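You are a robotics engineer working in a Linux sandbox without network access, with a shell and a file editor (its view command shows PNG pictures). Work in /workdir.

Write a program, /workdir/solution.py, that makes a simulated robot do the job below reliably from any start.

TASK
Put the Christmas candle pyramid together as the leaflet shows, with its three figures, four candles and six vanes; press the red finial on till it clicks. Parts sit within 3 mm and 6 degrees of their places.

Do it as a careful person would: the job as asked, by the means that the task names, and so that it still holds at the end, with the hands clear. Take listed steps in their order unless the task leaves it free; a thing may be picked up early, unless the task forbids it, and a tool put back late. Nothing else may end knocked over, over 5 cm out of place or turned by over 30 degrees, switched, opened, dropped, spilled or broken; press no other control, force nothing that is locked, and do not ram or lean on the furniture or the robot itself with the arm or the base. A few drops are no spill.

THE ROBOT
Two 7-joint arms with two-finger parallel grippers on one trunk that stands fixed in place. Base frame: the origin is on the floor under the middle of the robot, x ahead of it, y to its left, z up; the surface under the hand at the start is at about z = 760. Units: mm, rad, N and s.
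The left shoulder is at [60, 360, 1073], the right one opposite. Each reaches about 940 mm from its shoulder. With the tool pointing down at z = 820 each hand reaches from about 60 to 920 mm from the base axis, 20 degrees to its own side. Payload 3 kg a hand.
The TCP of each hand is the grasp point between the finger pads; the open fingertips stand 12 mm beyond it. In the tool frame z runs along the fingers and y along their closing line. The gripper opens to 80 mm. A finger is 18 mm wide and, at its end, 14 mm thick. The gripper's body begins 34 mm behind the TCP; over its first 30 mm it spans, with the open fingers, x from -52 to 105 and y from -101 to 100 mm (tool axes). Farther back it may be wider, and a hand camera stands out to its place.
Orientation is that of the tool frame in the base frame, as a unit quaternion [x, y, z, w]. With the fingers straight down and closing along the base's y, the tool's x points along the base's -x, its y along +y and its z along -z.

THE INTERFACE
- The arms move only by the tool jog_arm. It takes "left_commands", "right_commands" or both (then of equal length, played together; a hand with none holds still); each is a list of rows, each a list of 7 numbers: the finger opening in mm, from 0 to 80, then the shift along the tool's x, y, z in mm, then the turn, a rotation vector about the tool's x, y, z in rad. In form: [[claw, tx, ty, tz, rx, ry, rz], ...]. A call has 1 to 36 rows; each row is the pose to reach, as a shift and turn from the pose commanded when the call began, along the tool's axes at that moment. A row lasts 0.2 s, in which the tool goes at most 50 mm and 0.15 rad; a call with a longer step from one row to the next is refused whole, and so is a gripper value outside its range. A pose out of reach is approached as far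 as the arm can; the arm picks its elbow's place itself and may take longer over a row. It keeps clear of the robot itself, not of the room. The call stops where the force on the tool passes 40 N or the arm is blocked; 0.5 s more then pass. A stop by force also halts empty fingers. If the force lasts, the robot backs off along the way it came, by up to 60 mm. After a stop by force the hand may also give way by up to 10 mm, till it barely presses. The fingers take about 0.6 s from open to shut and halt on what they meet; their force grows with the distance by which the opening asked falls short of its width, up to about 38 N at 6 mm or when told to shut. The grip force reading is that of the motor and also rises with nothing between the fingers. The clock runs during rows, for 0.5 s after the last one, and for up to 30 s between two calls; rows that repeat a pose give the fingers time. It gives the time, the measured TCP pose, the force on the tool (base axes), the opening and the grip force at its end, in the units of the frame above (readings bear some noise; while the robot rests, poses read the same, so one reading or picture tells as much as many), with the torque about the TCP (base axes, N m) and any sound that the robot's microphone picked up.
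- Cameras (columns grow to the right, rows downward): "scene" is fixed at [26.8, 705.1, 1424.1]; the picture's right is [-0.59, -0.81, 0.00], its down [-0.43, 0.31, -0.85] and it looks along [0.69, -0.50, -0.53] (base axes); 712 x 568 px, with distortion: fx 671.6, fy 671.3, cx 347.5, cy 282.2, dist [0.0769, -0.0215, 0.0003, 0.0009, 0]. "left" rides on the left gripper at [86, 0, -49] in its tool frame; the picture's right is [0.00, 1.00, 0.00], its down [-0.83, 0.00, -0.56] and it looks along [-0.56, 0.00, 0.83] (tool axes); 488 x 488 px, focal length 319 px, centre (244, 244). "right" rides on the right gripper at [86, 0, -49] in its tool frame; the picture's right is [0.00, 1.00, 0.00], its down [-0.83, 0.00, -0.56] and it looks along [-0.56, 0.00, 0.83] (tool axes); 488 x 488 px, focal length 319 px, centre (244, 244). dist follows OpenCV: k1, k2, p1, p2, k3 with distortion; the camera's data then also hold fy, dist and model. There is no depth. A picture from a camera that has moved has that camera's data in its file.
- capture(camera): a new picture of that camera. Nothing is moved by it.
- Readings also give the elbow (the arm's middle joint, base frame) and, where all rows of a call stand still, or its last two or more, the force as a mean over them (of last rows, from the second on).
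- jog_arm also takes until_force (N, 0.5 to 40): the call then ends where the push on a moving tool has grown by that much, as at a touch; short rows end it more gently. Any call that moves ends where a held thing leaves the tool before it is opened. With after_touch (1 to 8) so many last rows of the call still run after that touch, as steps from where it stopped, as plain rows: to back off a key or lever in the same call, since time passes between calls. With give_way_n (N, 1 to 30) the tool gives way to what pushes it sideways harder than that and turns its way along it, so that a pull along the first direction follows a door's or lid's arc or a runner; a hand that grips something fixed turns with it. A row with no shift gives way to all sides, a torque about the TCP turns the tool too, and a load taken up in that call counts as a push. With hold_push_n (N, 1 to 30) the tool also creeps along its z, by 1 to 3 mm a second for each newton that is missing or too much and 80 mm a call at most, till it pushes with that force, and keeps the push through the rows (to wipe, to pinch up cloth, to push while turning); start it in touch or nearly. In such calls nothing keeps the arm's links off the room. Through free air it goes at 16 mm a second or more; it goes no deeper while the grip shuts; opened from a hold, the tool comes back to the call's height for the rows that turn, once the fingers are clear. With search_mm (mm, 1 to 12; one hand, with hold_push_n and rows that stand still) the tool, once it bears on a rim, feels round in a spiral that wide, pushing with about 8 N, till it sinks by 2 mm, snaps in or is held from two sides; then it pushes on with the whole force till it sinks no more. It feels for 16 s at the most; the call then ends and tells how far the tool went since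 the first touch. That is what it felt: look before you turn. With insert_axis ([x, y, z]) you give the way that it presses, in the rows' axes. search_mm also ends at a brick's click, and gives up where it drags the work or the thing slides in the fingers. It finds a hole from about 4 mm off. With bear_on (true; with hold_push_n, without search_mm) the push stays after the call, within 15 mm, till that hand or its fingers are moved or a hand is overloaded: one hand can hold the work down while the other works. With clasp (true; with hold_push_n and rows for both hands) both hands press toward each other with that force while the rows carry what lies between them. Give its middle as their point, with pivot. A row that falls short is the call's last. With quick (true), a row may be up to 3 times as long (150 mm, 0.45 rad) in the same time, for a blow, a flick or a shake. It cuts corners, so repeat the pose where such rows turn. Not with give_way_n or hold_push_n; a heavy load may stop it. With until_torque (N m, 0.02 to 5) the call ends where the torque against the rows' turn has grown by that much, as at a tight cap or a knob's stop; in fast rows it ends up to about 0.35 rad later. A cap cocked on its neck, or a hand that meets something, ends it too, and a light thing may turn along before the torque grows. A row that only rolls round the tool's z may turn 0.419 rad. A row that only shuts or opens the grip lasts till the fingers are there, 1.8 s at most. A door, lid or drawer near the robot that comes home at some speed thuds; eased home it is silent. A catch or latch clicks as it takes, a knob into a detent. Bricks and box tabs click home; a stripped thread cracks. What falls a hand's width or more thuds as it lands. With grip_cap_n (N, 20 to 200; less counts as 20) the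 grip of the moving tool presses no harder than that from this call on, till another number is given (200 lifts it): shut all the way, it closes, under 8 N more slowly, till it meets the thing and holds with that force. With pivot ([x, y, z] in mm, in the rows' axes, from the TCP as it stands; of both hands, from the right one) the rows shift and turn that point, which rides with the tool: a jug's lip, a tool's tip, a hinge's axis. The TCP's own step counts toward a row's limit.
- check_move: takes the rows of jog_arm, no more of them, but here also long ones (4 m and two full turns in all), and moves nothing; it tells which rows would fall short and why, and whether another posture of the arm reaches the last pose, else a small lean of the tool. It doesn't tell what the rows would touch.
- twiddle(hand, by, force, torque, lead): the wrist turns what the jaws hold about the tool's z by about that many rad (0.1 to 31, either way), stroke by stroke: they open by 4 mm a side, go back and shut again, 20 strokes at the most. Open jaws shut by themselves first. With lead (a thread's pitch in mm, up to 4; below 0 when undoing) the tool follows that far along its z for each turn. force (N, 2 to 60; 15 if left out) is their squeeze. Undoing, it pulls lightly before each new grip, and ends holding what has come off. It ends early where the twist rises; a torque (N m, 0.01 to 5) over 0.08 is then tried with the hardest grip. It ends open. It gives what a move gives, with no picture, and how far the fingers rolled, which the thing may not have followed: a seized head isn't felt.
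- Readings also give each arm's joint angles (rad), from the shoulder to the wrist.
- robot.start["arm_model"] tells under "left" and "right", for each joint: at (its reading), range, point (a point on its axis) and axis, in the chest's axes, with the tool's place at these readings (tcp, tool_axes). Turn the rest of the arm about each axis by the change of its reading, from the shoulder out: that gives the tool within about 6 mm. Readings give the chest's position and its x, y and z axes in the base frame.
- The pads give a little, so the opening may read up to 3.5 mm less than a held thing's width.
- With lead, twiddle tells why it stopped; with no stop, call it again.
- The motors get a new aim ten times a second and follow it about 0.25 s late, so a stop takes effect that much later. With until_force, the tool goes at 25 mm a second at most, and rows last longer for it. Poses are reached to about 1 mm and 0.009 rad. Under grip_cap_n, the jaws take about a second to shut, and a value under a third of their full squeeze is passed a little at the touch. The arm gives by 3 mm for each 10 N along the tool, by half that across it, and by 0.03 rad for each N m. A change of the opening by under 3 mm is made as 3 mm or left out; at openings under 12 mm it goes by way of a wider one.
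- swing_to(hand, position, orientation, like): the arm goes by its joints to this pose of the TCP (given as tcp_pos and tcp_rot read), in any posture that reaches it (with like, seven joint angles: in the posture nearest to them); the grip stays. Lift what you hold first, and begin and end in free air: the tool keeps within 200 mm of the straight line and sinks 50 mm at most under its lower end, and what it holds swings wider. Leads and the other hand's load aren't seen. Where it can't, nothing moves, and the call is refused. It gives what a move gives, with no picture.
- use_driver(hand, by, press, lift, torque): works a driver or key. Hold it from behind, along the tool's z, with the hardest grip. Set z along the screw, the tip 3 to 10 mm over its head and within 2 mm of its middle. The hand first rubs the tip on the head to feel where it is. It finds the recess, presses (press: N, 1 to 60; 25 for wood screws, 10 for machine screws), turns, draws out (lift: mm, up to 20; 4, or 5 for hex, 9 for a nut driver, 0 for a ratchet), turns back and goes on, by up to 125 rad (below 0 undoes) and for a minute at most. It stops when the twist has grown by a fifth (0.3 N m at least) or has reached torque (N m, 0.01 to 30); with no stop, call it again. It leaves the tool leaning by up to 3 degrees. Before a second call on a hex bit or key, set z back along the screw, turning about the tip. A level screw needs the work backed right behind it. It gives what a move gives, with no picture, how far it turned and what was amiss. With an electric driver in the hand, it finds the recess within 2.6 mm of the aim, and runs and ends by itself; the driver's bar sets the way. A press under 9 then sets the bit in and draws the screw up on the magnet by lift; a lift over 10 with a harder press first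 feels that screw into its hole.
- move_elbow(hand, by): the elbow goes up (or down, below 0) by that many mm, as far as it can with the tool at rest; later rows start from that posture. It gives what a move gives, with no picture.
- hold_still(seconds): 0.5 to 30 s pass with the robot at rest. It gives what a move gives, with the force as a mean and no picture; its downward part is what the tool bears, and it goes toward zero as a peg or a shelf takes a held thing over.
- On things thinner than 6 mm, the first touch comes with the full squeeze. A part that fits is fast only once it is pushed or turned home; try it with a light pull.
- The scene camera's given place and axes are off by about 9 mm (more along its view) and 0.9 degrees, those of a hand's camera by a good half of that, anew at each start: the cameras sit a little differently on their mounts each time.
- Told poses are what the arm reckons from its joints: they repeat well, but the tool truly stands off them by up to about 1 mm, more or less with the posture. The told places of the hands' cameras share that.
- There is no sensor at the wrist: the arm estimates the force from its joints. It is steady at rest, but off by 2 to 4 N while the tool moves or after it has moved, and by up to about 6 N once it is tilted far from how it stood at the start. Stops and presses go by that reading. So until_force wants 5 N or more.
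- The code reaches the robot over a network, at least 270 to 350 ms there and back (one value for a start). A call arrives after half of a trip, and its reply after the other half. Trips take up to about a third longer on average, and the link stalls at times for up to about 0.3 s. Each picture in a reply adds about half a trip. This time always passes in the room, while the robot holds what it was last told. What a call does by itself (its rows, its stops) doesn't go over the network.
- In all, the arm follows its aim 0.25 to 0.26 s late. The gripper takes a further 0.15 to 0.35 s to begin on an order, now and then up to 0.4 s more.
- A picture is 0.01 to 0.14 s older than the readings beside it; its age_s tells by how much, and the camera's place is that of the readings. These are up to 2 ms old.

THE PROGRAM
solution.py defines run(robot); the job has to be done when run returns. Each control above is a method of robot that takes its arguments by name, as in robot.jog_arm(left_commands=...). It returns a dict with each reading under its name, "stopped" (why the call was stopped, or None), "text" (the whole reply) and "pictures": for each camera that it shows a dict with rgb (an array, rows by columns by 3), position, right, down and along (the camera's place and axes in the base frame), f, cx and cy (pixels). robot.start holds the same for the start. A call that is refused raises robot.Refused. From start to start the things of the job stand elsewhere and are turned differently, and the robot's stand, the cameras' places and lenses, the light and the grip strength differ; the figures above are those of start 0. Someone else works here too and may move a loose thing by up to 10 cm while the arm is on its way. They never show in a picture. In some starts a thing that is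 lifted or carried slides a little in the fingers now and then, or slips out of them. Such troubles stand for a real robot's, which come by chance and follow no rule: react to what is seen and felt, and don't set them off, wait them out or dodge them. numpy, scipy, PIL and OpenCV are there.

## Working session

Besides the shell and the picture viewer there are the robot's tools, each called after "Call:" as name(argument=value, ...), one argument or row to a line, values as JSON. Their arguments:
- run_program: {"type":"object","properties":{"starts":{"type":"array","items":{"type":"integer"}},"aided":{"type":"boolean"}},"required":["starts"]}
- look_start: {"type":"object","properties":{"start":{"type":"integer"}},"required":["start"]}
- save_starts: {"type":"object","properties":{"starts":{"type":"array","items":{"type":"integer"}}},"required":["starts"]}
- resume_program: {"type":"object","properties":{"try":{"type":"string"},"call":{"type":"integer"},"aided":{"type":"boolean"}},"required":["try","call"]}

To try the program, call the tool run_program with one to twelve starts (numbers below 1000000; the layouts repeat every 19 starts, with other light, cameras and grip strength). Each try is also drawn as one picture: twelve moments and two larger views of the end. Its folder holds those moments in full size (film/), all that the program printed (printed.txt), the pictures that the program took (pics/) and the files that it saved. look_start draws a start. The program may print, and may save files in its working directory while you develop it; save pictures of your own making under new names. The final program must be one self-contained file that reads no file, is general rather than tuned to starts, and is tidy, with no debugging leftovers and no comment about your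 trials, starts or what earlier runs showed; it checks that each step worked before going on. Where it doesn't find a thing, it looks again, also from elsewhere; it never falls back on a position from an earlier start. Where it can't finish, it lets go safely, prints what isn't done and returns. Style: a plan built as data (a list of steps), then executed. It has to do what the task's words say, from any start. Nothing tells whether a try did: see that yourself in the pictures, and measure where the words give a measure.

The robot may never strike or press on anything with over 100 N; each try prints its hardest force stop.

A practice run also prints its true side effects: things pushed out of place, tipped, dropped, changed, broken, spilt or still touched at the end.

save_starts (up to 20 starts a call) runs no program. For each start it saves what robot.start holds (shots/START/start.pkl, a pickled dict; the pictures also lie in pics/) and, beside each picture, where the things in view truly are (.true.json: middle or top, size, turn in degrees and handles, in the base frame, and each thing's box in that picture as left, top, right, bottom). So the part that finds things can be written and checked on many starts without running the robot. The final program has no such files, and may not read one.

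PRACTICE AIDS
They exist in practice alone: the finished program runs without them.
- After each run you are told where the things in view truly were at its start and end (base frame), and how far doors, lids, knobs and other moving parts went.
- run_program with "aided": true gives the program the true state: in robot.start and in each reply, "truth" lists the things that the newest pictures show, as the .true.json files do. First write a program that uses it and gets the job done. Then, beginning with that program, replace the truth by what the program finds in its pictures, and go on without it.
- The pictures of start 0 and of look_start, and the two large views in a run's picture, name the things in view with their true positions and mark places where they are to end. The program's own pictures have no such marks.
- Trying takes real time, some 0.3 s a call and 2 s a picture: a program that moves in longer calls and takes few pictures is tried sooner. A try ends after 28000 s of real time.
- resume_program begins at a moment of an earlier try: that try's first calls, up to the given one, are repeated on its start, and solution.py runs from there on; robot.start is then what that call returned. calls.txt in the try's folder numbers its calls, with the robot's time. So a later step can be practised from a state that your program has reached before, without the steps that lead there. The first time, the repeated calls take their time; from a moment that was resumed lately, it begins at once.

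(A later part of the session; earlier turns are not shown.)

```bash
cd /workdir && cat src/c_parts.py src/d_find.py
```

```text
# ---------------------------------------------------------------- the kit, each part upright in its own frame

TABLE = 760.0
LOOSE = (2, 2, 0.6, 1.5, 1.5, 3)


class Kind:
    """A sort of thing: its shape, the colours at some of its points, how it can rest, and how it can be gripped.

    likenesses are the turns that leave it looking the same, and spins those that it may have in its seat; heights
    are those over the table at which it may rest, and lays the ways in which it stays put when it is set down.
    The tool that puts it in should lean no more than lean."""

    def __init__(self, name, shape, marks, rests=(np.eye(4),), spins=(np.eye(4),), grips=(), heights=(0, 10),
                 border=(), likenesses=None, lays=(np.eye(4),), lean=180):
        self.name, self.shape, self.spins, self.grips, self.heights = name, shape, list(spins), list(grips), heights
        self.likenesses, self.round = likenesses or self.spins, len(spins) >= len(ROUND)
        self.marks = [(colour, np.array(points, float).reshape(-1, 3)) for colour, points in marks]
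        self.rests, self.lays = ([shift(0, 0, -apply(pose, shape._prepare().corners)[:, 2].min()) @ pose for pose in poses]
                                 for poses in (rests, lays))
        self.border, self.lean = border, lean
        self.colours = {colour for colours, _ in marks for colour in colours.split()}


class Grip:
    """The tool's pose in a part's frame, the part's width between the pads, and how much the grip is disliked.

    Pads that meet a part askew have to span more than that width; settled is the pose once they have squared it up."""

    def __init__(self, pose, width, cost=0.0, span=None, settled=None):
        self.pose, self.width, self.cost, self.span = pose, width, cost, span or width
        self.settled = pose if settled is None else settled


def pinches(frame, width, tilts, cost=0.0, turns=(0,), offsets=(0,)):
    """Grips that close along the frame's y, with the pads' middle at its origin or short of it by an offset."""
    return [Grip(frame @ turn('z', yaw) @ turn('y', 180 + tilt) @ shift(0, 0, -3.5 - offset), width,
                 cost + abs(tilt) / 60 + offset / 4) for yaw in turns for tilt in tilts for offset in offsets]


class Thing:
    """A thing of some kind, on its parent (another thing or a hand) or else loose in the room.

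    Pictures may correct its pose by its slack, along and about the axes of its pivot. It counts as seen where more
    than its plainness of its edges match. Its misses are the holds with which something has gone wrong."""

    def __init__(self, kind, pose):
        self.kind, self.shape, self.plainness, self.misses = kind, kind.shape._prepare(), 0.47, []
        self.put(None, pose)

    def put(self, parent, pose, pivot=None, slack=LOOSE):
        pivot = shift(*apply(pose, self.shape.middle)) if pivot is None else pivot
        self.parent, self.slack = parent, slack
        self.play, self.rest = Guess(inv(parent.pose) @ pivot if parent else pivot), Guess(inv(pivot) @ pose)

    @property
    def chain(self):
        return (self.parent.chain if self.parent else []) + [self.play, self.rest]

    @property
    def pose(self):
        return chained(self.chain)

    @property
    def middle(self):
        return apply(self.pose, self.shape.middle)


def plate(outline, low, high):
    """A flat piece of which only the upper rim shows well."""
    return Shape([], prism(outline, low, high).solids) + hole(outline, high)


def mirrored(half):
    return np.array([(x, -y) for x, y in half] + half[::-1], float)


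def ring_of(count, radius, first=0.0, z=0.0):
    return [pose[:3, 3] for pose in around(count, radius, first, z)]


def axis_points(*heights):
    return [(0, 0, z) for z in heights]


UPRIGHT, LYING, UPTURNED = np.eye(4), turn('y', 90), turn('x', 180)
ON_EDGE = [turn('y', -8) @ turn('x', roll) for roll in (90, -90)]
ROUND = around(36, 0)
SLIGHT, STEEP = range(-40, 41, 10), range(-90, 91, 10)

CUPS = around(4, 93.5, 45, 19)
PILLAR_HOLES = around(2, 78, 0, 18)
RECESSES = around(3, 40, -90, 11)
SLOTS = around(6, 30, 0, 17)
BLADE, FLAT = shift(0, 0, 11.6) @ turn('x', 30), turn('x', 90) @ turn('y', 90)
FOOT = lathe([(13, 0), (13, 8)], 24)
PILLAR_HALF = [(3.8, 0), (5, 1.2), (5, 11), (10, 11), (10, 22), (6.6, 27), (7.8, 36), (7.8, 62), (7, 72)]
BEAR_SIDE = np.array([(-13.2, 8), (-7.5, 8), (-6.3, 15), (2.3, 15), (3.2, 8), (8.3, 8), (9, 19.5), (16.5, 21.3),
                      (17.5, 23.5), (11.5, 31), (3.8, 32), (-10.5, 31), (-15, 27), (-15.8, 18.5)])
BEAR_BODY = Shape(prism(BEAR_SIDE, -6, 6).edges, [prism(BEAR_SIDE[piece], -6, 6).solids[0] for piece in (
    [0, 1, 2, 13], [3, 4, 5, 6], [2, 3, 6, 9, 10, 11, 12, 13], [6, 7, 8, 9])])
BOARD = turn('y', 27.8)

MAT = Kind('mat', plate(rectangle(269.6, 319.8, 16.2), 0, 10),
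           [('grey', at_height(np.vstack([rectangle(250, 300), rectangle(258, 120), rectangle(100, 308)]), 10))],
           spins=around(2, 0), heights=(0,))
LEAFLET = Kind('leaflet', box(0, 3, -210.5, 210.5, 0, 297).at(BOARD),
               [('grey white', apply(BOARD, [(0, y, 7) for y in (0, -205, -100, 100, 205)]
                                    + [(0, y, z) for y in (-206, 206) for z in (50, 100)]))], heights=(0,),
               border=[(-6, y, 0) for y in (-150, -75, 0, 75, 150)] + [(2, y, 5) for y in (-222, 222)])
PIN_RACK = Kind('pin rack', prism(rectangle(30.3, 304), 0, 13.5),
                [('pale', [(x, y, 13.5) for x in (-11, 11) for y in range(-148, 149, 37)])],
                spins=around(2, 0), heights=(10,))
VANE_RACK = Kind('vane rack', prism(rectangle(28, 301), 0, 15.5),
                 [('brown', [(x, y, 15.5) for x in (-10, 10) for y in (-146, -102, -51, 0, 51, 102, 146)])],
                 spins=around(2, 0), heights=(10,))
BASE = Kind('base', plate(circle(115, 96), 0, 18) + hole(circle(5.3), 0).copies(PILLAR_HOLES)
            + lathe([(16.1, 18), (16.1, 22), (7.3, 22), (6.3, 21), (6.3, 18)])
            + lathe([(16.9, -1), (16.9, 0), (10.5, 0), (10.5, 14), (8.6, 14), (7.4, 12.8), (7.4, 0)]).copies(CUPS),
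            [('brass', ring_of(4, 11, 0, 21)), ('brass', ring_of(4, 105, 45, 21) + ring_of(4, 82, 45, 21)),
             ('dark', ring_of(2, 78, 0, 18))], spins=around(2, 0), heights=(0,))
TURNTABLE = Kind('turntable', lathe([(60.1, 0), (60.1, 11)], 64) + hole(circle(13.45), 0).copies(RECESSES)
                 + lathe([(11.5, 11), (11.5, 30), (7.4, 30), (6.4, 29), (6.4, 11)]) + hole(circle(6.4), 0, -1),
                 [('dark', axis_points(29)), ('white', ring_of(12, 56, 0, 11))], likenesses=around(3, 0),
                 grips=pinches(shift(0, 0, 22), 23, SLIGHT, turns=range(0, 360, 15)))
SPINDLE = Kind('spindle', lathe([(4.8, 0), (6, 1.2), (6, 172), (4, 172), (4, 207), (3, 208)], 24),
               [('brass', axis_points(100, 20, 45, 70, 130, 165, 185, 204))], [UPRIGHT, LYING], ROUND,
               pinches(shift(0, 0, 183), 8, SLIGHT) + pinches(shift(0, 0, 155), 12, STEEP)
               + pinches(shift(0, 0, 100), 12, STEEP, 0.5), lays=[LYING])
SPRUCE = Kind('spruce', FOOT + lathe([(14.1, 13), (9.7, 29), (12.1, 29), (7, 44), (9.1, 44), (0.7, 66)], 24),
              [('green', axis_points(32, 46, 58) + ring_of(4, 9, 0, 19))], [UPRIGHT, turn('y', 92)], ROUND,
              pinches(shift(0, 0, 32), 23.5, STEEP) + pinches(shift(0, 0, 17.5), 27.5, STEEP, 0.5))
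BEAR = Kind('bear', FOOT + BEAR_BODY.at(turn('x', 90)),
            [('brown', [(x, 0, z) for x, z in ((-3, 22), (-10, 26), (6, 26), (14, 24))]),
             ('brown table', [(x, 0, 29) for x in (0, -10, 9)]),
             ('pale', [(x, y, 6) for x in (0, -5, 5) for y in (-10, 10)]),
             ('pale', [(x, y, 6) for x in (0, -5, 5) for y in (-10, 10)])],
            [UPRIGHT, turn('x', 105), turn('x', -105)],
            grips=pinches(shift(-2, 0, 23), 12, STEEP, turns=(0, 180))
            + pinches(shift(0.9, 0, 24), 33.2, range(-60, 61, 10), 1.0, turns=(90, 270))
            + pinches(shift(0, 0, 3) @ turn('z', 90), 26, range(60, 301, 15), 0.5, turns=(0, 180)))
PILLAR = Kind('pillar', lathe(PILLAR_HALF + [(9, 76)] + [(radius, 152 - z) for radius, z in PILLAR_HALF[::-1]], 24),
              [('pale', axis_points(76, 18, 45, 105, 135, 148))], [UPRIGHT, LYING],
              ROUND + [spin @ shift(0, 0, 152) @ UPTURNED for spin in ROUND],
              pinches(shift(0, 0, 135.5), 20, SLIGHT) + pinches(shift(0, 0, 103), 15.5, STEEP),
              heights=(0, 13), lays=[LYING])
BEAM = Kind('beam', prism(rectangle(188.5, 28, 12), 0, 12) + sum(
    (hole(circle(6.6), z, facing) + hole(circle(5.4), z, facing).copies(around(2, 78))
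     for z, facing in ((12, 1), (0, -1))), Shape()),
    [('dark', [(x, 0, 12) for x in (0, -78, 78)]),
     ('brown', [(x, y, 12) for x in (-88, -55, -20, 20, 55, 88) for y in (-8, 8)])],
    spins=around(2, 0) + [spin @ shift(0, 0, 12) @ UPTURNED for spin in around(2, 0)], heights=(0, 5, 10),
    grips=sum((pinches(shift(x, 0, 11), 28, SLIGHT, abs(x) / 50) for x in range(-60, 61, 15)), []))
CANDLE = Kind('candle', lathe([(7, 0), (7, 68), (2, 75)], 24) + Shape([], box(-1, 1, -1, 1, 75, 83).solids),
              [('red', axis_points(40, 17, 28, 55, 70))], [UPRIGHT, LYING], ROUND,
              pinches(shift(0, 0, 58), 14, STEEP, offsets=(0, 4)) + pinches(shift(0, 0, 34), 14, STEEP, 0.5)
              + pinches(shift(0, 0, 64), 14, (-80, 80), 1.0, turns=(0, 2.5, 5, 7.5), offsets=(5.3,)),
              lays=[UPRIGHT, LYING])
HUB = Kind('hub', lathe([(42.1, 0), (42.1, 17)], 48) + lathe([(10, 17), (10, 26)]) + hole(circle(4.2), 26)
           + hole(circle(4.2), 0, -1) + hole(rectangle(12.4, 6.5), 0).copies(SLOTS),
           [('dark', ring_of(6, 30, 0, 17)), ('brown', ring_of(6, 37, 30, 17) + ring_of(6, 18, 0, 17))],
           spins=around(6, 0), heights=(0, 5, 10),
           grips=pinches(shift(0, 0, 28), 20, SLIGHT, turns=range(0, 60, 15))
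           + pinches(shift(30, 0, 8.5) @ FLAT, 17, (-30, 0, 30), 2.0, turns=(0, 180)))
VANE = Kind('vane', box(-7.7, 10.8, -5.95, 5.95, 0, 18.1) + box(-5.85, 5.85, -2.9, 2.9, -14.7, 0)
            + prism(mirrored([(10.8, 5.5), (63.5, 18.4), (69.5, 18.15), (74.5, 14.4), (78.4, 9.5), (81.4, 3)]),
                    -0.95, 0.95).at(BLADE),
            [('pale', [(1.5, 0, 12), (-5, 0, 15), (-4, 0, 3), (0, 0, -11)]),
             ('pale', apply(BLADE, [(25, 0, 0), (45, -9, 0), (45, 9, 0), (65, -13, 0), (65, 13, 0), (77, 0, 0)]))],
            [UPRIGHT] + ON_EDGE + [turn('x', 160), turn('x', -30)],
            grips=pinches(shift(0.5, 0, 11.5), 11.9, STEEP, turns=(0, 180))
            + pinches(shift(5, 0, 12), 11.9, SLIGHT, 0.3, (0, 180))
            + sum((pinches(shift(0, 0, 1.7) @ turn('x', roll), 32.8, range(-50, 51, 10), turns=(0, 180),
                           offsets=(3.5, 5.5)) for roll in (90, -90)), [])
            + pinches(BLADE @ shift(1.55, 0, 11), 18.5, (-8, 0, 8), 3.0, (90, 270))
            + pinches(BLADE @ shift(48) @ FLAT, 1.9, (0,), turns=(0, 180))
            + pinches(BLADE @ shift(58) @ FLAT, 1.9, range(-120, 121, 15), 0.5, (0, 180)), lays=ON_EDGE)
FINIAL = Kind('finial', lathe([(9.45, 0), (9.45, 20), (4.5, 28), (1, 36)], 24) + hole(circle(4), 0, -1),
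              [('red', axis_points(12, 22, 30) + ring_of(4, 6, 0, 4))],
              [LYING, turn('y', 60), turn('y', 112), UPRIGHT], ROUND,
              pinches(shift(0, 0, 18), 18.9, range(-20, 21, 10), -0.8, offsets=(3.5,))
              + pinches(shift(0, 0, 18), 18.9, (30, 40, 50, 60, -30, -40, -50, -60), offsets=(0, 3.5))
              + sum((pinches(shift(0, 0, z) @ turn('y', side), 18.9, range(-50, 51, 10), 0.5, offsets=(1.5,))
                     for z in (-2, 8) for side in (90, -90)), []), lays=[UPRIGHT, LYING], lean=20)
# ---------------------------------------------------------------- finding things

SHADES = [  # the colour; log(red / green), log(blue / green) and log(green); their spreads
    ('table', (0.38, -0.42, 4.35), (0.04, 0.08, 0.25)), ('table', (0.31, -0.27, 4.55), (0.04, 0.07, 0.2)),
    ('table', (0.22, -0.13, 4.8), (0.05, 0.07, 0.2)),
    ('grey', (0.07, -0.06, 4.45), (0.045, 0.045, 0.35)), ('white', (-0.04, 0.04, 5.2), (0.04, 0.04, 0.3)),
    ('brown', (0.48, -0.34, 3.95), (0.06, 0.08, 0.3)), ('brown', (0.41, -0.24, 4.35), (0.05, 0.05, 0.22)),
    ('brown', (0.33, -0.14, 4.47), (0.05, 0.05, 0.2)),
    ('pale', (0.21, -0.35, 4.5), (0.045, 0.06, 0.3)), ('pale', (0.16, -0.27, 5.0), (0.04, 0.05, 0.22)),
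    ('pale', (0.12, -0.19, 5.27), (0.04, 0.05, 0.16)),
    ('brass', (0.30, -1.0, 4.3), (0.10, 0.28, 0.45)), ('dark', (0.50, -0.35, 2.5), (0.30, 0.30, 0.5)),
    ('red', (1.15, -0.05, 3.65), (0.32, 0.12, 0.5)), ('green', (-0.60, -0.40, 4.45), (0.18, 0.12, 0.5))]
CELL = 2.0
FACING = turn('z', -90)
SURE, LIKELY, DOUBTFUL = 0.7, 0.55, 0.35


def log_colours(rgb):
    logs = np.log(rgb + 4)
    return np.stack([logs[..., 0] - logs[..., 1], logs[..., 2] - logs[..., 1], logs[..., 1]], -1)


@functools.lru_cache(maxsize=48)
def colour_maps(picture):
    """For each colour, how likely each pixel has it (0 to 255). Dark is what is darker than all round it."""
    features = log_colours(picture.rgb) - np.float32(picture.cast)
    odds = np.stack([-0.5 * (((features - np.float32(mean)) / np.float32(spread)) ** 2).sum(-1)
                     - np.float32(np.log(np.prod(spread))) for _, mean, spread in SHADES])
    odds = np.exp(odds - odds.max(0))
    odds *= 255 / odds.sum(0)
    names = np.array([name for name, _, _ in SHADES])
    maps = {name: odds[names == name].sum(0) for name in set(names)}
    sunk = cv2.morphologyEx(np.log(picture.rgb[..., 0] + 8), cv2.MORPH_BLACKHAT, np.ones((27, 27), np.uint8))
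    maps['dark'] = np.clip((sunk - 0.25) / 0.4, 0, 1) * 255
    return {name: layer.astype(np.uint8) for name, layer in maps.items()}


def outline_mask(picture, things):
    """Where the things, each a shape and its chain, show in the picture."""
    mask = np.zeros(picture.rgb.shape[:2], np.uint8)
    for shape, chain in things:
        view = inv(picture.pose) @ chained(chain)
        for solid in shape.solids:
            seen = apply(view, solid)
            if seen[:, 2].max() > 20:
                pixels = np.clip(picture.pixels(np.c_[seen[:, :2], np.maximum(seen[:, 2], 5)]), -2e4, 2e4)
                cv2.fillConvexPoly(mask, cv2.convexHull(np.round(pixels).astype(np.int32)), 1)
    return cv2.dilate(mask, np.ones((3, 3), np.uint8))


class Evidence:
    """What several pictures say of the colour at points in space, leaving out what known things account for."""

    def __init__(self, pictures, known, low, high):
        self.known, self.low, self.maps, self.layers = known, np.array(low, float), {}, {}
        self.size = np.ceil((np.array(high) - low) / CELL).astype(int)
        spots = np.dstack(np.meshgrid(*[self.low[k] + CELL * np.arange(self.size[k]) for k in (0, 1)], TABLE + 10))
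        weights = {}
        for picture in pictures:
            seen = apply(inv(picture.pose), spots)
            weights[picture] = np.float32((seen[..., 2] > 30) * np.minimum(1, 330 / np.linalg.norm(seen, axis=-1)) ** 4)
            weights[picture][~picture.inside(picture.pixels(seen), -150)] = 0
        self.weights = {picture: weight for picture, weight in weights.items() if (weight > 0.3).mean() > 0.02}

    def told(self, picture, colours):
        """The picture's odds for the colours, and where it has a say."""
        if (picture, colours) not in self.maps:
            alike = [(thing.shape, thing.chain) for thing in self.known if thing.kind.colours & set(colours.split())]
            clear = 1 - outline_mask(picture, picture.hands + alike)
            self.maps[picture, colours] = np.dstack([sum(map(colour_maps(picture).get, colours.split())) * clear, 255 * clear])
        return self.maps[picture, colours]

    def layer(self, colours, level):
        """The evidence for the colours over a level plane."""
        if (colours, level) not in self.layers:
            total = np.zeros((*self.size[::-1], 2), np.float32)
            for picture, weight in self.weights.items():
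                plane = inv(picture.pose)[:3] @ [[CELL, 0, self.low[0]], [0, CELL, self.low[1]],
                                                 [0, 0, TABLE + 3.0 * level], [0, 0, 1]]
                lens = np.array([[picture.focal, 0, picture.centre[0]], [0, picture.focal, picture.centre[1]], [0, 0, 1]])
                total += weight[..., None] * cv2.warpPerspective(self.told(picture, colours), lens @ plane, tuple(self.size),
                                                                 flags=cv2.INTER_LINEAR | cv2.WARP_INVERSE_MAP)
            self.layers[colours, level] = (total[..., 0] + 5) / (total[..., 1] + 25)
        return self.layers[colours, level]

    def at(self, colours, spots, offset):
        """The evidence at a point's offset from each of the spots, which are (x, y)."""
        cells = np.clip(np.round((spots + offset[:2] - self.low) / CELL).astype(int), 0, self.size - 1)
        return self.layer(colours, round((offset[2] - TABLE) / 3))[cells[:, 1], cells[:, 0]]

    def score(self, groups, pose, spots):
        """How well the groups of points agree with the pictures, with the pose moved to each of the spots."""
        means = [np.mean([self.at(colours, spots, point) for point in apply(pose, points)], axis=0)
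                 for colours, points in groups]
        return np.mean(means[:-1], axis=0) - 0.7 * means[-1]


@functools.lru_cache(maxsize=None)
def template(kind, which):
    """A kind's marks for one of its rests, and last the points round it that should differ in colour."""
    rest, (colours, inner) = kind.rests[which], kind.marks[-1]
    if kind.border:
        return kind.marks + [(colours, np.array(kind.border, float))]
    inner, skin = apply(rest, inner), cKDTree(apply(rest, kind.shape.skin(max(2, kind.shape._prepare().radius / 40)))[:, :2])
    outer = []
    for point, way in itertools.product(inner, circle(1, 4)):
        steps = point[:2] + np.arange(2, 24)[:, None] * way
        outside = steps[skin.query(steps)[0] > 4.5]
        outer += [np.r_[step, point[2]] for step in outside[:1]]
    outer = np.array(outer or [inner.mean(0) + (2 * kind.shape.radius, 0, 0)])
    return kind.marks + [(colours, apply(inv(rest), outer[::len(outer) // 24 + 1]))]


def apart(kind, a, b):
    """How far two poses of a kind are from being the same, in mm at its corners."""
    corners = kind.shape._prepare().corners[::len(kind.shape.corners) // 12 + 1]
    moved = np.einsum('sij,pj->spi', (b @ np.array(kind.likenesses))[:, :3], np.c_[corners, np.ones(len(corners))])
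    return np.linalg.norm(moved - apply(a, corners), axis=2).max(1).min()


def proposals(kind, evidence, heights, most):
    """The poses at which the colours suit the kind best, at most so many for each of its rests."""
    found = []
    for which, height in itertools.product(range(len(kind.rests)), heights):
        groups, rest = template(kind, which), shift(0, 0, TABLE + height) @ kind.rests[which]
        anchor = apply(rest, groups[0][1][0])
        rest = shift(*-anchor[:2]) @ rest
        layer = evidence.layer(groups[0][0], round((anchor[2] - TABLE) / 3))
        stride = 1 + int(np.sqrt((layer > 0.25).sum() / 8000))
        spots = evidence.low + CELL * stride * np.argwhere(layer[::stride, ::stride] > 0.25)[:, ::-1]
        if not len(spots):
            continue
        repeats = sum(spin[2, 2] > 0 for spin in kind.likenesses) if rest[2, 2] > 0.99 else 1
        step = min(15.0, 180 / kind.shape.radius + 1)
        for yaw in np.arange(0, 360 / repeats - 1e-6, step):
            scores = evidence.score(groups, turn('z', yaw) @ rest, spots)
            for _ in range(8):
                best = scores.argmax()
                if scores[best] < 0.25:
                    break
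                found.append((scores[best], which, shift(*spots[best]) @ turn('z', yaw) @ rest))
                scores[np.linalg.norm(spots - spots[best], axis=1) < 14] = 0
    chosen = []
    for _, which, pose in sorted(found, key=lambda item: -item[0]):
        middle = apply(pose, kind.shape.middle)
        rivals = [other for rest, spot, other in chosen if rest == which and np.linalg.norm(spot - middle) < 30]
        if (len(rivals) < (8 if kind is TURNTABLE else 4) and sum(rest == which for rest, _, _ in chosen) < most
                and all(apart(kind, pose, other) > 8 for other in rivals)):
            chosen.append((which, middle, pose))
    return [(which, pose) for which, _, pose in chosen]


def match(shape, chain, pictures, reaches=(6, 5, 4, 3, 2, 1.5), most=120):
    """Fits the free guesses of a shape's chain to the pictures that show it best; gives the share that matches."""
    counts = [len(visible_edges(picture, shape, chain, 1000)[0]) for picture in pictures]
    best = [pictures[k] for k in np.argsort(counts)[::-1][:5] if counts[k] > 8]
    shares, counts = fit([(picture, shape, chain) for picture in best], reaches, most)
    return (shares @ counts) / (counts.sum() + 10)


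def grounded(kind, pose):
    """Takes out the error in height of a thing that rests on the table or a mat; what isn't a part lies level too."""
    if not kind.grips:
        return shift(*pose[:2, 3], TABLE + kind.heights[0]) @ turn('z', yaw_of(pose)) @ kind.rests[0]
    lowest = apply(pose, kind.shape.corners)[:, 2].min() - TABLE
    error = min((lowest - height for height in kind.heights if height != 5), key=abs)
    return shift(0, 0, -error) @ pose if abs(error) < 3.5 else pose


def settle(kind, pose, pictures):
    """Fits a thing first as resting level, then as free to lean; gives its pose and the share that matches."""
    middle = shift(*apply(pose, kind.shape.middle))
    chain = [Guess(middle, (8, 8, 2, 3, 3, 12)), Guess(inv(middle) @ pose)]
    share = match(kind.shape, chain, pictures, (7, 6, 5, 4))
    if share > 0.08:
        chain[0].trust((4, 8) if kind.grips else (4, 4, 1, 0.3, 0.3, 3))
        share = match(kind.shape, chain, pictures, (4, 3, 2, 1.5))
    return grounded(kind, chained(chain)), share


def overlap(a, b):
    return np.linalg.norm(a.middle - b.middle) < min(30, a.shape.radius)


def sunk(thing, known):
    """The share of a thing's surface that lies deep inside known things."""
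    points = apply(thing.pose, thing.shape.skin(max(3, thing.shape.radius / 10)))
    return np.any([other.shape.gap(apply(inv(other.pose), points), 0) < -1.5 for other in known] + [points[:, 2] < TABLE - 2],
                  axis=0).mean()


def candidates(kind, pictures, known, low, high, count=1, heights=None):
    """The likeliest new things of a kind between two corners (x, y), best first, each with its score."""
    margin = 2 * kind.shape.radius
    evidence = Evidence(pictures, known, np.subtract(low, margin), np.add(high, margin))
    found = []
    for which, pose in proposals(kind, evidence, heights or kind.heights, 6 + 2 * count):
        pose, share = settle(kind, pose, pictures)
        thing = Thing(kind, min((pose @ spin for spin in kind.likenesses), key=lambda pose: angle_between(pose, FACING)))
        thing.score = (share + 0.5 * evidence.score(template(kind, which), pose, np.zeros((1, 2)))[0]
                       - 1.5 * max(0.0, sunk(thing, known) - 0.2))
        if (thing.middle[:2] > low).all() and (thing.middle[:2] < high).all():
            found.append(thing)
    chosen = []
    for thing in sorted(found, key=lambda thing: -thing.score):
        if not any(overlap(thing, other) for other in chosen + [other for other in known if other.kind is kind]):
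            chosen.append(thing)
    return chosen
```

```bash
cd /workdir && cat src/g_survey.py src/f_room.py
```

```text
# ---------------------------------------------------------------- calibrating the cameras and surveying the table

NEAR, FAR = 535, 1030
LEFT_KIT = [(TURNTABLE, 1), (CANDLE, 4), (PILLAR, 2), (SPINDLE, 1), (SPRUCE, 2), (BEAR, 1)]
LEFT_SPOTS = [(620, 100, 0), (650, 260, 0), (650, 420, 0), (760, 460, 0), (850, 400, 90), (850, 380, 90), (850, 250, 40)]
RIGHT_SPOTS = [(620, -100, 0), (650, -260, 0), (650, -420, 0), (760, -470, 0), (880, -400, 0), (880, -230, 0),
               (760, -300, 0), (760, -200, 0)]
WHOLE_HALF = [(x, y, TABLE) for x, y in ((630, -60), (630, -280), (630, -500), (850, -500), (850, -300), (850, -120))]
RIGHT_KIT = [(HUB, 1), (BEAM, 1), (VANE, 6), (FINIAL, 1)]


def own_pads(pictures):
    return [(picture, PAD, chain) for picture in pictures for shape, chain in picture.hands
            if shape is FINGER and chain[0] is picture.chain[0]]


def calibrate_on_pads(arm, pictures):
    """Finds the camera's place on the hand, and its colour cast, from the open fingers in its pictures."""
    offsets = np.mgrid[-15:15.1:0.8, -15:15.1:0.8, -27:27.1:1.5].reshape(3, -1).T.astype(np.float32)
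    arm.mount.pose, scores = CAMERA, 0
    for picture, shape, chain in own_pads(pictures):
        points, _, normals = visible_edges(picture, shape, chain, 60)
        slopes = np.dstack(np.gradient(np.log(cv2.GaussianBlur(picture.rgb.mean(2), (0, 0), 1.0) + 30))[::-1])
        seen = apply(inv(picture.pose) @ chained(chain), points).astype(np.float32)
        found = [picture.sample(picture.pixels(seen - part[:, None]), slopes) for part in np.array_split(offsets, 4)]
        scores = scores + np.minimum(np.abs((np.vstack(found) * normals).sum(-1)), 0.1).mean(1)
    arm.mount.pose = CAMERA @ shift(*offsets[scores.argmax()])
    shanks = [apply(pose, (x, 7, z)) for pose in finger_poses(arm.width) for x in (-5, -2, 2, 5) for z in (-10, -12)]
    colours = np.vstack([picture.sample(picture.project(apply(chained(picture.chain[:-1]), shanks))[None])[0]
                         for picture in pictures])
    arm.cast[:2] = np.median(log_colours(colours), axis=0)[:2] - (-0.065, 0.075)


def calibrate_on_base(arm, base, pictures, slack):
    """Refines the camera's place and axes so that all its views of the base agree; gives the share that matches."""
    for count in range(1, len(pictures) + 1):
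        arm.mount.trust((1.5, 0.7))
        arm.bias.trust((1.5, 0.01))
        base.play.trust(slack)
        for picture in pictures:
            picture.chain[0].trust((0.4, 0.03))
        shares, _ = fit([(picture, base.shape, base.chain) for picture in pictures[:count]] + own_pads(pictures[:2]),
                        (10, 8, 6, 4, 3, 2, 1.5))
    for guess in [arm.mount, arm.bias, base.play] + [picture.chain[0] for picture in pictures]:
        guess.trust(None)
    spots = apply(base.pose, ring_of(24, 35, 0, 18) + ring_of(24, 60, 0, 18))
    wood = np.median([log_colours(picture.sample(picture.project(spots)[None])) for picture in pictures], axis=(0, 1, 2))
    arm.cast += (wood - (0.415, -0.22, 4.38) - arm.cast) * (0.5, 0.5, 0.8)
    return shares[:len(pictures)].min()


def square_round(middle, half):
    return np.add(middle, at_height(rectangle(2 * half, 2 * half), 0))


def take_in(bench, pictures, things):
    """Adds things to the bench, and to what the pictures show."""
    bench.things += things
    for picture in pictures:
        picture.covers = picture.covers + [(thing.shape, thing.chain) for thing in things]


def find_base(bench):
    """Finds the base and calibrates both cameras on it; gives the pictures that this took."""
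    left, right = bench.arms
    pictures = []
    for arm in (right, left):
        first = bench.look(arm)
        bench.park(arm)
        calibrate_on_pads(arm, [first, bench.look(arm)])
    for y in (50, 300, -150):
        pictures += bench.look_round(left, square_round((780, y, TABLE), 100), 450, 1)
        for base in candidates(BASE, pictures, [], (NEAR, -600), (FAR, 600))[:1]:
            if base.score > 0.3:
                views = bench.look_round(left, square_round(base.middle, 80), 280, 4)
                if calibrate_on_base(left, base, views, (10, 10, 0.05, 0.01, 0.01, 5)) > 0.4:
                    bench.park(left)
                    more = bench.look_round(right, square_round(base.middle, 80), 280, 4)
                    if calibrate_on_base(right, base, more, (0.5, 0.5, 0.05, 0.01, 0.01, 0.1)) < 0.4:
                        raise Trouble('the right camera could not be calibrated')
                    base.put(None, base.pose, slack=(0.2, 0.2, 0.02, 0.01, 0.01, 0.05))
                    take_in(bench, pictures + views + more, [base])
                    return pictures + views + more
    raise Trouble('the base was not found')


def look_closer(bench, point, half=40, span=200, count=2, but=()):
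    """Pictures of a place, by the arm that is nearer to it if that one can get there."""
    arms = sorted(bench.arms, key=lambda arm: (bool(arm.held), np.linalg.norm(point - SHOULDER * mirror(arm.side)[:3])))
    for arm in arms:
        with contextlib.suppress(Trouble):
            return bench.look_round(arm, square_round(point, half), span, count, but)
    return []


def sweep(bench, pictures, arm, spots):
    """Looks at each of the spots, from where it has not been seen yet."""
    for spot in spots:
        with contextlib.suppress(Trouble):
            earlier = [picture.pose for picture in pictures if picture.shows(spot, 450)]
            bench.watch(arm, square_round(spot, 80), 300, earlier[-4:], elevation=55 - (spot[2] - TABLE) / 4)
            pictures.append(bench.look(arm))
    bench.park(arm)


def seek(bench, pictures, kind, count, low, high, heights=None):
    """Adds so many things of a kind between two corners to the bench.

    It looks closer at what is doubtful, and all over the table again for what is missing."""
    found, inspected, sweeps = [], [np.zeros(3)], 0
    while len(found) < count:
        things = candidates(kind, pictures, bench.things, low, high, count - len(found), heights)
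        bar = max([SURE] + [thing.score + 0.05 for thing in things[count - len(found):]])
        fresh = [thing for thing in things if np.linalg.norm(inspected - thing.middle, axis=1).min() > 30]
        sure = [thing for thing in things[:count - len(found)] if thing.score > (bar if thing in fresh else LIKELY)]
        doubtful = [thing for thing in fresh if thing.score > DOUBTFUL][:2]
        take_in(bench, pictures, sure)
        found += sure
        if sure:
            continue
        if doubtful and len(inspected) < 5 * (sweeps + 1):
            for thing in doubtful:
                pictures += look_closer(bench, thing.middle, thing.shape.radius, max(200, 2 * thing.shape.radius))
                inspected.append(thing.middle)
        elif sweeps < 2:
            low, high, sweeps = np.minimum(low, (NEAR, -650)), np.maximum(high, (FAR, 750)), sweeps + 1
            for arm in bench.arms:
                sweep(bench, pictures, arm, np.array(WHOLE_HALF) * mirror(arm.side)[:3])
        else:
            raise Trouble(f'a {kind.name} was not found')
    return found


def seek_tray(bench, pictures, rack, offset, low, high):
    """Adds a mat to the bench, and the rack that stands on it so far from its middle."""
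    (mat,) = seek(bench, pictures, MAT, 1, low, high)
    pose, share = max((settle(rack, mat.pose @ spin @ shift(offset, 0, 10), pictures) for spin in MAT.spins),
                      key=lambda found: found[1])
    if share > 0.2:
        take_in(bench, pictures, [Thing(rack, pose)])
    else:
        seek(bench, pictures, rack, 1, low, high)


def take_stock(bench, pictures):
    y = bench.all_of(BASE)[0].middle[1]
    seek(bench, pictures, LEAFLET, 1, (850, y - 300), (1200, y + 300))
    for tray, kit, corners in (((VANE_RACK, 22), RIGHT_KIT, ((NEAR, y - 600), (FAR, y + 150))),
                               ((PIN_RACK, 98), LEFT_KIT, ((NEAR, y - 100), (FAR, y + 600)))):
        seek_tray(bench, pictures, *tray, *corners)
        for kind, count in kit:
            seek(bench, pictures, kind, count, *corners)


def survey(bench):
    """Finds all the parts and what holds them."""
    pictures = find_base(bench)
    for arm, spots in zip(bench.arms[::-1], (RIGHT_SPOTS, LEFT_SPOTS)):
        sweep(bench, pictures, arm, np.add(spots, (0, bench.all_of(BASE)[0].middle[1], TABLE)))
    take_stock(bench, pictures)
    bench.fixed.remove(UNSEEN)
    colour_maps.cache_clear()


# ---------------------------------------------------------------- getting about without touching anything

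MARGIN = 22.0
RANDOM = np.random.default_rng(0)
TABLE_TOP = box(530, 1500, -900, 900, TABLE - 60, TABLE)
BEYOND = box(1040, 1500, -900, 900, TABLE, TABLE + 320)
UNSEEN = box(530, 1500, -900, 900, TABLE, TABLE + 100) + box(810, 1500, -900, 900, TABLE, TABLE + 230)
VIEW_GRID = np.array(list(itertools.product(range(0, 360, 15), (10, 22, 34, 46, 58, 72), (135, 160, 190, 230, 280, 350, 450),
                                            (0, -35, 35, -75, 75, -125, 125, 180))), float)
VIEWS = np.array([turn('z', azimuth) @ turn('y', -elevation) @ shift(span) @ turn('y', -90) @ turn('z', roll - 90)
                  for azimuth, elevation, span, roll in VIEW_GRID])


@functools.lru_cache(maxsize=None)
def ball(radius):
    rings = [at_height(circle(radius * np.cos(angle), 10), radius * np.sin(angle)) for angle in np.linspace(-1.3, 1.3, 6)]
    return Shape([], [np.vstack(rings)])


def arm_bodies(side, joints, tool, opening):
    """An arm as shapes and their poses."""
    _, centres, radii = links(side, joints)
    return [(hand_shape(round(opening)), tool)] + [(ball(radius), shift(*centre)) for centre, radius in zip(centres, radii)]


class Space:
    """Bodies to keep clear of, each a shape and its pose."""

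    def __init__(self, bodies):
        self.bodies = [(shape._prepare(), pose) for shape, pose in bodies]
        poses = np.array([pose for _, pose in self.bodies])
        middles = np.einsum('bij,bj->bi', poses[:, :3], [np.r_[shape.middle, 1] for shape, _ in self.bodies])
        halves = np.einsum('bij,bj->bi', np.abs(poses[:, :3, :3]), [shape.high - shape.middle for shape, _ in self.bodies])
        self.low, self.high, self.backs = middles - halves, middles + halves, np.linalg.inv(poses)

    def gap(self, points, keep=0.0, reach=MARGIN + 8):
        """The least room between the bodies and balls of radius keep round the points, up to the reach."""
        bound = reach + np.max(keep)
        near = ((self.low < points.max(0) + bound) & (self.high > points.min(0) - bound)).all(1)
        return min([reach] + [(self.bodies[k][0].gap(apply(self.backs[k], points), bound) - keep).min()
                              for k in np.flatnonzero(near)])

    def screen(self, tools, opening, margin):
        """A first, rough check of many tool poses at once: which may keep the margin?"""
        if len(tools) > 10000:
            return np.concatenate([self.screen(half, opening, margin) for half in np.array_split(tools, 2)])
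        probes = np.vstack([KNUCKLES] + [(0, side * (opening / 2 + 8), 10) for side in (-1, 1) if opening])
        points = (tools[:, :3] @ np.c_[probes, np.ones(len(probes))].T).transpose(1, 0, 2)
        lows, highs, passed = points.min(2).T - margin, points.max(2).T + margin, np.ones(len(tools), bool)
        for (shape, _), back, low, high in zip(self.bodies, self.backs, self.low, self.high):
            near = passed & ((low < highs) & (high > lows)).all(1)
            gaps = shape.gap(apply(back, points[:, near].reshape(3, -1).T), margin)
            passed[near] = gaps.reshape(-1, len(probes)).min(1) >= margin
        return passed

    def hand_gap(self, tool, opening, coarse=False, reach=MARGIN + 8):
        points, keep = hand_points(round(opening), coarse)
        return self.gap(apply(tool, points), keep, reach)

    def arm_gap(self, side, joints):
        return self.gap(*links(side, joints)[1:])

    def lets_pass(self, side, joints, opening, load=None, margin=MARGIN):
        """Is the arm in free air, with the points of its load in the tool's frame?"""
        tool, centres, radii = links(side, joints)
        return (self.gap(centres, radii, margin) > margin / 2 and self.hand_gap(tool, opening, True, margin) >= margin
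                and (load is None or self.gap(apply(tool, load), 0.0, margin) >= margin))

    def hides(self, eye, points):
        hidden = np.zeros(len(points), bool)
        for (shape, _), back in zip(self.bodies, self.backs):
            hidden |= shape.hides(apply(back, eye), apply(back, points), 0.0)
        return hidden


def way_out(space, side, tool, joints, opening, load=None, least=0.0):
    """The end of a straight way from a tight place into free air, as the tool's pose and the joint angles."""
    back = unit((SHOULDER * mirror(side)[:3] - tool[:3, 3]) * (1, 1, 0))
    headings = [-tool[:3, 2], UP, unit(UP + back), back, unit(UP - tool[:3, 2])]
    for heading in headings if load is None else [UP] + headings[2:] + headings[:1]:
        gone = 0.0
        while gone < 200:
            pose = shift(*gone * heading) @ tool
            gap = min(space.hand_gap(pose, opening), MARGIN + 8 if load is None else space.gap(apply(pose, load)))
            if gap < 0 < gone:
                break
            if gap > MARGIN + 4 and gone >= least:
                (after,), (cost,) = postures(side, pose, joints)
                if cost == np.inf or np.abs(after - joints).max() > 0.8:
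                    break
                if space.lets_pass(side, after, opening, load):
                    return pose, after
            gone += np.clip(gap, 4, 12)
    return None


def stages(side, start, goal, loaded):
    """Cuts a swing into such as the arm does as they are: near the straight line, and with a load turning it little."""
    shares = np.linspace(0, 1, 9)[:, None]
    tools = np.array([links(side, joints)[0] for joints in start + shares * (goal - start)])
    tcps, turning = tools[:, :3, 3], sum(map(angle_between, tools, tools[1:]))
    count = int(max(turning / 30, np.abs(goal - start).max() / 0.9)) + 1 if loaded else 1
    if (tcps[:, 2].min() < min(tcps[0, 2], tcps[-1, 2]) - 38
            or np.linalg.norm(tcps - tcps[0] - shares * (tcps[-1] - tcps[0]), axis=1).max() > 170):
        count = max(count, 2)
    cuts = np.linspace(start, goal, count + 1)
    return [goal] if count == 1 else [joints for a, b in zip(cuts, cuts[1:]) for joints in stages(side, a, b, loaded)]


def route(space, side, start, goal, opening, load, margin):
    """Joint angles to swing through, in free air all the way; None if there are none. Loads keep low over the table."""

    def free(joints, room):
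        x, _, z = links(side, joints)[0][:3, 3]
        return x > 300 and z > TABLE + 15 and space.lets_pass(side, joints, opening, load, room)

    @functools.lru_cache(maxsize=None)
    def clear(a, b):
        count = int(np.abs(nodes[b] - nodes[a]) @ (30, 30, 20, 20, 10, 12, 5)) + 2
        return all(free(nodes[a] + share * (nodes[b] - nodes[a]), margin)
                   for share in sorted(np.linspace(0, 1, count + 1)[1:-1], key=lambda share: (share * 7.3) % 1))

    def shortest():
        queue, reached = [(0.0, 0.0, (0,))], set()
        x, _, z = np.array([links(side, joints)[0][:3, 3] for joints in nodes]).T
        risk = (np.maximum(610 - x, 0) / 30 + np.maximum(z - 930, 0) / 80) * (load is not None) * (np.arange(len(x)) > 1)
        while queue:
            _, spent, path = heapq.heappop(queue)
            if path[-1] in reached or len(path) > 1 and not clear(*path[-2:]):
                continue
            if path[-1] == 1:
                return [joints for a, b in zip(path, path[1:])
                        for joints in stages(side, nodes[a], nodes[b], load is not None)]
            reached.add(path[-1])
            for k in set(range(len(nodes))) - reached:
                cost = spent + 1 + risk[k] + np.linalg.norm(nodes[k] - nodes[path[-1]])
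                heapq.heappush(queue, (cost + (k != 1) + np.linalg.norm(nodes[k] - goal), cost, path + (k,)))
        return None

    nodes, offers = [start, goal], []
    moves = np.array([shift(-back, 0, up) for back, up in ((0, 70), (70, 0), (70, 110), (160, 40), (150, 190))])
    for joints in (start, goal, (start + goal) / 2):
        found, costs = postures(side, moves @ links(side, joints)[0], joints)
        offers += list(found[costs < np.inf])
    offers += list(postures(side, [shift(x, y * mirror(side)[1], z) @ DOWN for x, y, z in (
        (560, -380, 1100), (560, -100, 1120), (420, -250, 1050))])[0])
    for _ in range(3):
        nodes += list(itertools.islice((joints for joints in offers if free(joints, MARGIN)), 18))
        path = shortest()
        if path:
            return path
        pairs, shares = RANDOM.choice(nodes, (2, 200)), RANDOM.uniform(0, 1, (200, 7))
        offers = np.clip(pairs[0] + shares * (pairs[1] - pairs[0]) + RANDOM.normal(0, 0.15, (200, 7)), LOWEST + 0.2, HIGHEST - 0.25)
    return None


class Bench:
    """The two arms and the things that they know of."""

    def __init__(self, robot):
        self.arms = [Arm(robot, 'left'), Arm(robot, 'right')]
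        self.things, self.fixed = [], [TABLE_TOP, BEYOND, UNSEEN]

    def other(self, arm):
        return self.arms[arm is self.arms[0]]

    def all_of(self, kind):
        return [thing for thing in self.things if thing.kind is kind]

    def bodies(self, but=()):
        """What stands on the table, as shapes and their poses."""
        return [(shape, np.eye(4)) for shape in self.fixed] + [
            (thing.shape, thing.pose) for thing in self.things if thing.parent not in self.arms and thing not in but]

    def space(self, arm, but=()):
        """All that is in an arm's way, the other arm and its load included."""
        other = self.other(arm)
        load = [(other.held.shape, other.held.pose)] if other.held and other.held not in but else []
        return Space(self.bodies(but) + load + arm_bodies(other.side, other.joints, other.pose, other.width))

    def load(self, arm):
        return arm.held and apply(inv(arm.pose) @ arm.held.pose, arm.held.shape.skin(6))

    def clear_off(self, arm):
        """Brings a hand that is close to something into free air."""
        space, load = self.space(arm), self.load(arm)
        if not space.lets_pass(arm.side, arm.joints, arm.width, load, MARGIN - 6):
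            way = way_out(space, arm.side, arm.pose, arm.joints, arm.width, load)
            arm.line((way[0] if way else shift(*-15 * arm.pose[:3, 2] + 25 * UP) @ arm.pose, 5), until_force=14)

    def park(self, arm):
        tool = shift(500, -440 * mirror(arm.side)[1], 1080) @ DOWN
        if distance(tool, arm.pose) > 20:
            self.travel(arm, tool, postures(arm.side, tool)[0][0], insist=False)

    def travel(self, arm, tool, joints, insist=True):
        """Swings to a pose in free air; if it insists, the other arm makes room where that is needed."""
        self.clear_off(arm)
        space, load = self.space(arm), self.load(arm)
        path = space.lets_pass(arm.side, joints, arm.width, load, MARGIN - 4) and route(
            space, arm.side, arm.joints, joints, arm.width, load, MARGIN - 6)
        if path:
            for via in path[:-1]:
                arm.swing(via, links(arm.side, via)[0])
            arm.swing(joints, tool)
        elif insist:
            self.park(self.other(arm))
            self.travel(arm, tool, joints, insist=False)
        else:
            raise Trouble(f'the {arm.side} arm has no free way')

    def look(self, arm):
        """Takes a picture and notes what is in it."""
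        picture, other = arm.picture(), self.other(arm)
        picture.hands = [(FINGER, each.chain + [Guess(pose)]) for each in self.arms for pose in finger_poses(each.width)]
        picture.hands += [(PALM, arm.chain), (PALM, other.chain), (FITTINGS, other.chain)] + [
            (shape, [Guess(pose)]) for shape, pose in arm_bodies(other.side, other.joints, other.pose, other.width)[1:]
            if picture.inside(picture.project(pose[:3, 3]), -150)]
        picture.covers = [(thing.shape, thing.chain) for thing in self.things]
        return picture

    def watch(self, arm, points, span, earlier=(), keep_off=(), but=(), elevation=45.0):
        """Brings a camera to where it sees the points well, from about so far and from another side than earlier cameras.

        It stays clear of the bodies in keep_off as well; the things in but don't count as being in its sight's way."""
        points = np.reshape(points, (-1, 3))
        target = points.mean(0)
        cameras = np.r_[[arm.pose @ arm.mount.pose], shift(*target) @ VIEWS]
        rays = cameras[:, :3, 3] - target
        spans, rays = np.linalg.norm(rays, axis=1), unit(rays)
        dislike = (3 * np.abs(np.log(spans / span)) + np.abs(np.degrees(np.arcsin(rays[:, 2])) - elevation) / 40
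                   + np.maximum(0, 0.93 + (rays * cameras[:, :3, 2]).sum(1)) * 40
                   + sum(2.5 * (rays @ unit(camera[:3, 3] - target)) ** 4 for camera in earlier))
        space, sight = Space(self.space(arm).bodies + list(keep_off)), Space(
            self.space(arm, but).bodies[len(self.fixed):] + list(keep_off[:1]))
        tools = cameras @ inv(arm.mount.pose)
        order = np.flatnonzero(within_reach(arm.side, tools) & space.screen(tools, arm.width, MARGIN + 3))
        order = order[np.argsort(dislike[order])[:2000]]
        joints, effort = postures(arm.side, tools[order], samples=36)
        joints[order == 0], effort[order == 0] = arm.joints, 0.0

        @functools.lru_cache(maxsize=None)
        def blindness(k):
            if not space.lets_pass(arm.side, joints[k], arm.width, self.load(arm)):
                return np.inf
            camera, tool = cameras[order[k]], tools[order[k]]
            seen = apply(inv(camera), points)
            return 5 * np.mean(sight.hides(camera[:3, 3], points) | (np.abs(seen[:, :2]).max(1) > 0.72 * seen[:, 2])
                               | hand_shape(round(arm.width)).hides(CAMERA[:3, 3], apply(inv(tool), points), 2))

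        for laziness in (0.12, 0.5, 1.5):
            costs, found = dislike[order] + 0.5 * effort + laziness * np.linalg.norm(joints - arm.joints, axis=1), []
            for k in np.argsort(costs)[:400]:
                if costs[k] == np.inf or len(found) > 3 and costs[k] > min(found)[0]:
                    break
                if blindness(k) < np.inf:
                    found.append((costs[k] + blindness(k), k))
            for _, k in sorted(found)[:4]:
                if order[k] == 0:
                    return
                if route(self.space(arm), arm.side, arm.joints, joints[k], arm.width, self.load(arm), MARGIN - 6):
                    return self.travel(arm, tools[order[k]], joints[k], insist=False)
        raise Trouble(f'the {arm.side} camera finds no place to look from')

    def look_round(self, arm, points, span, count, but=(), elevation=50.0):
        pictures = []
        for _ in range(count):
            self.watch(arm, points, span, [picture.pose for picture in pictures], but=but, elevation=elevation)
            pictures.append(self.look(arm))
        return pictures
```

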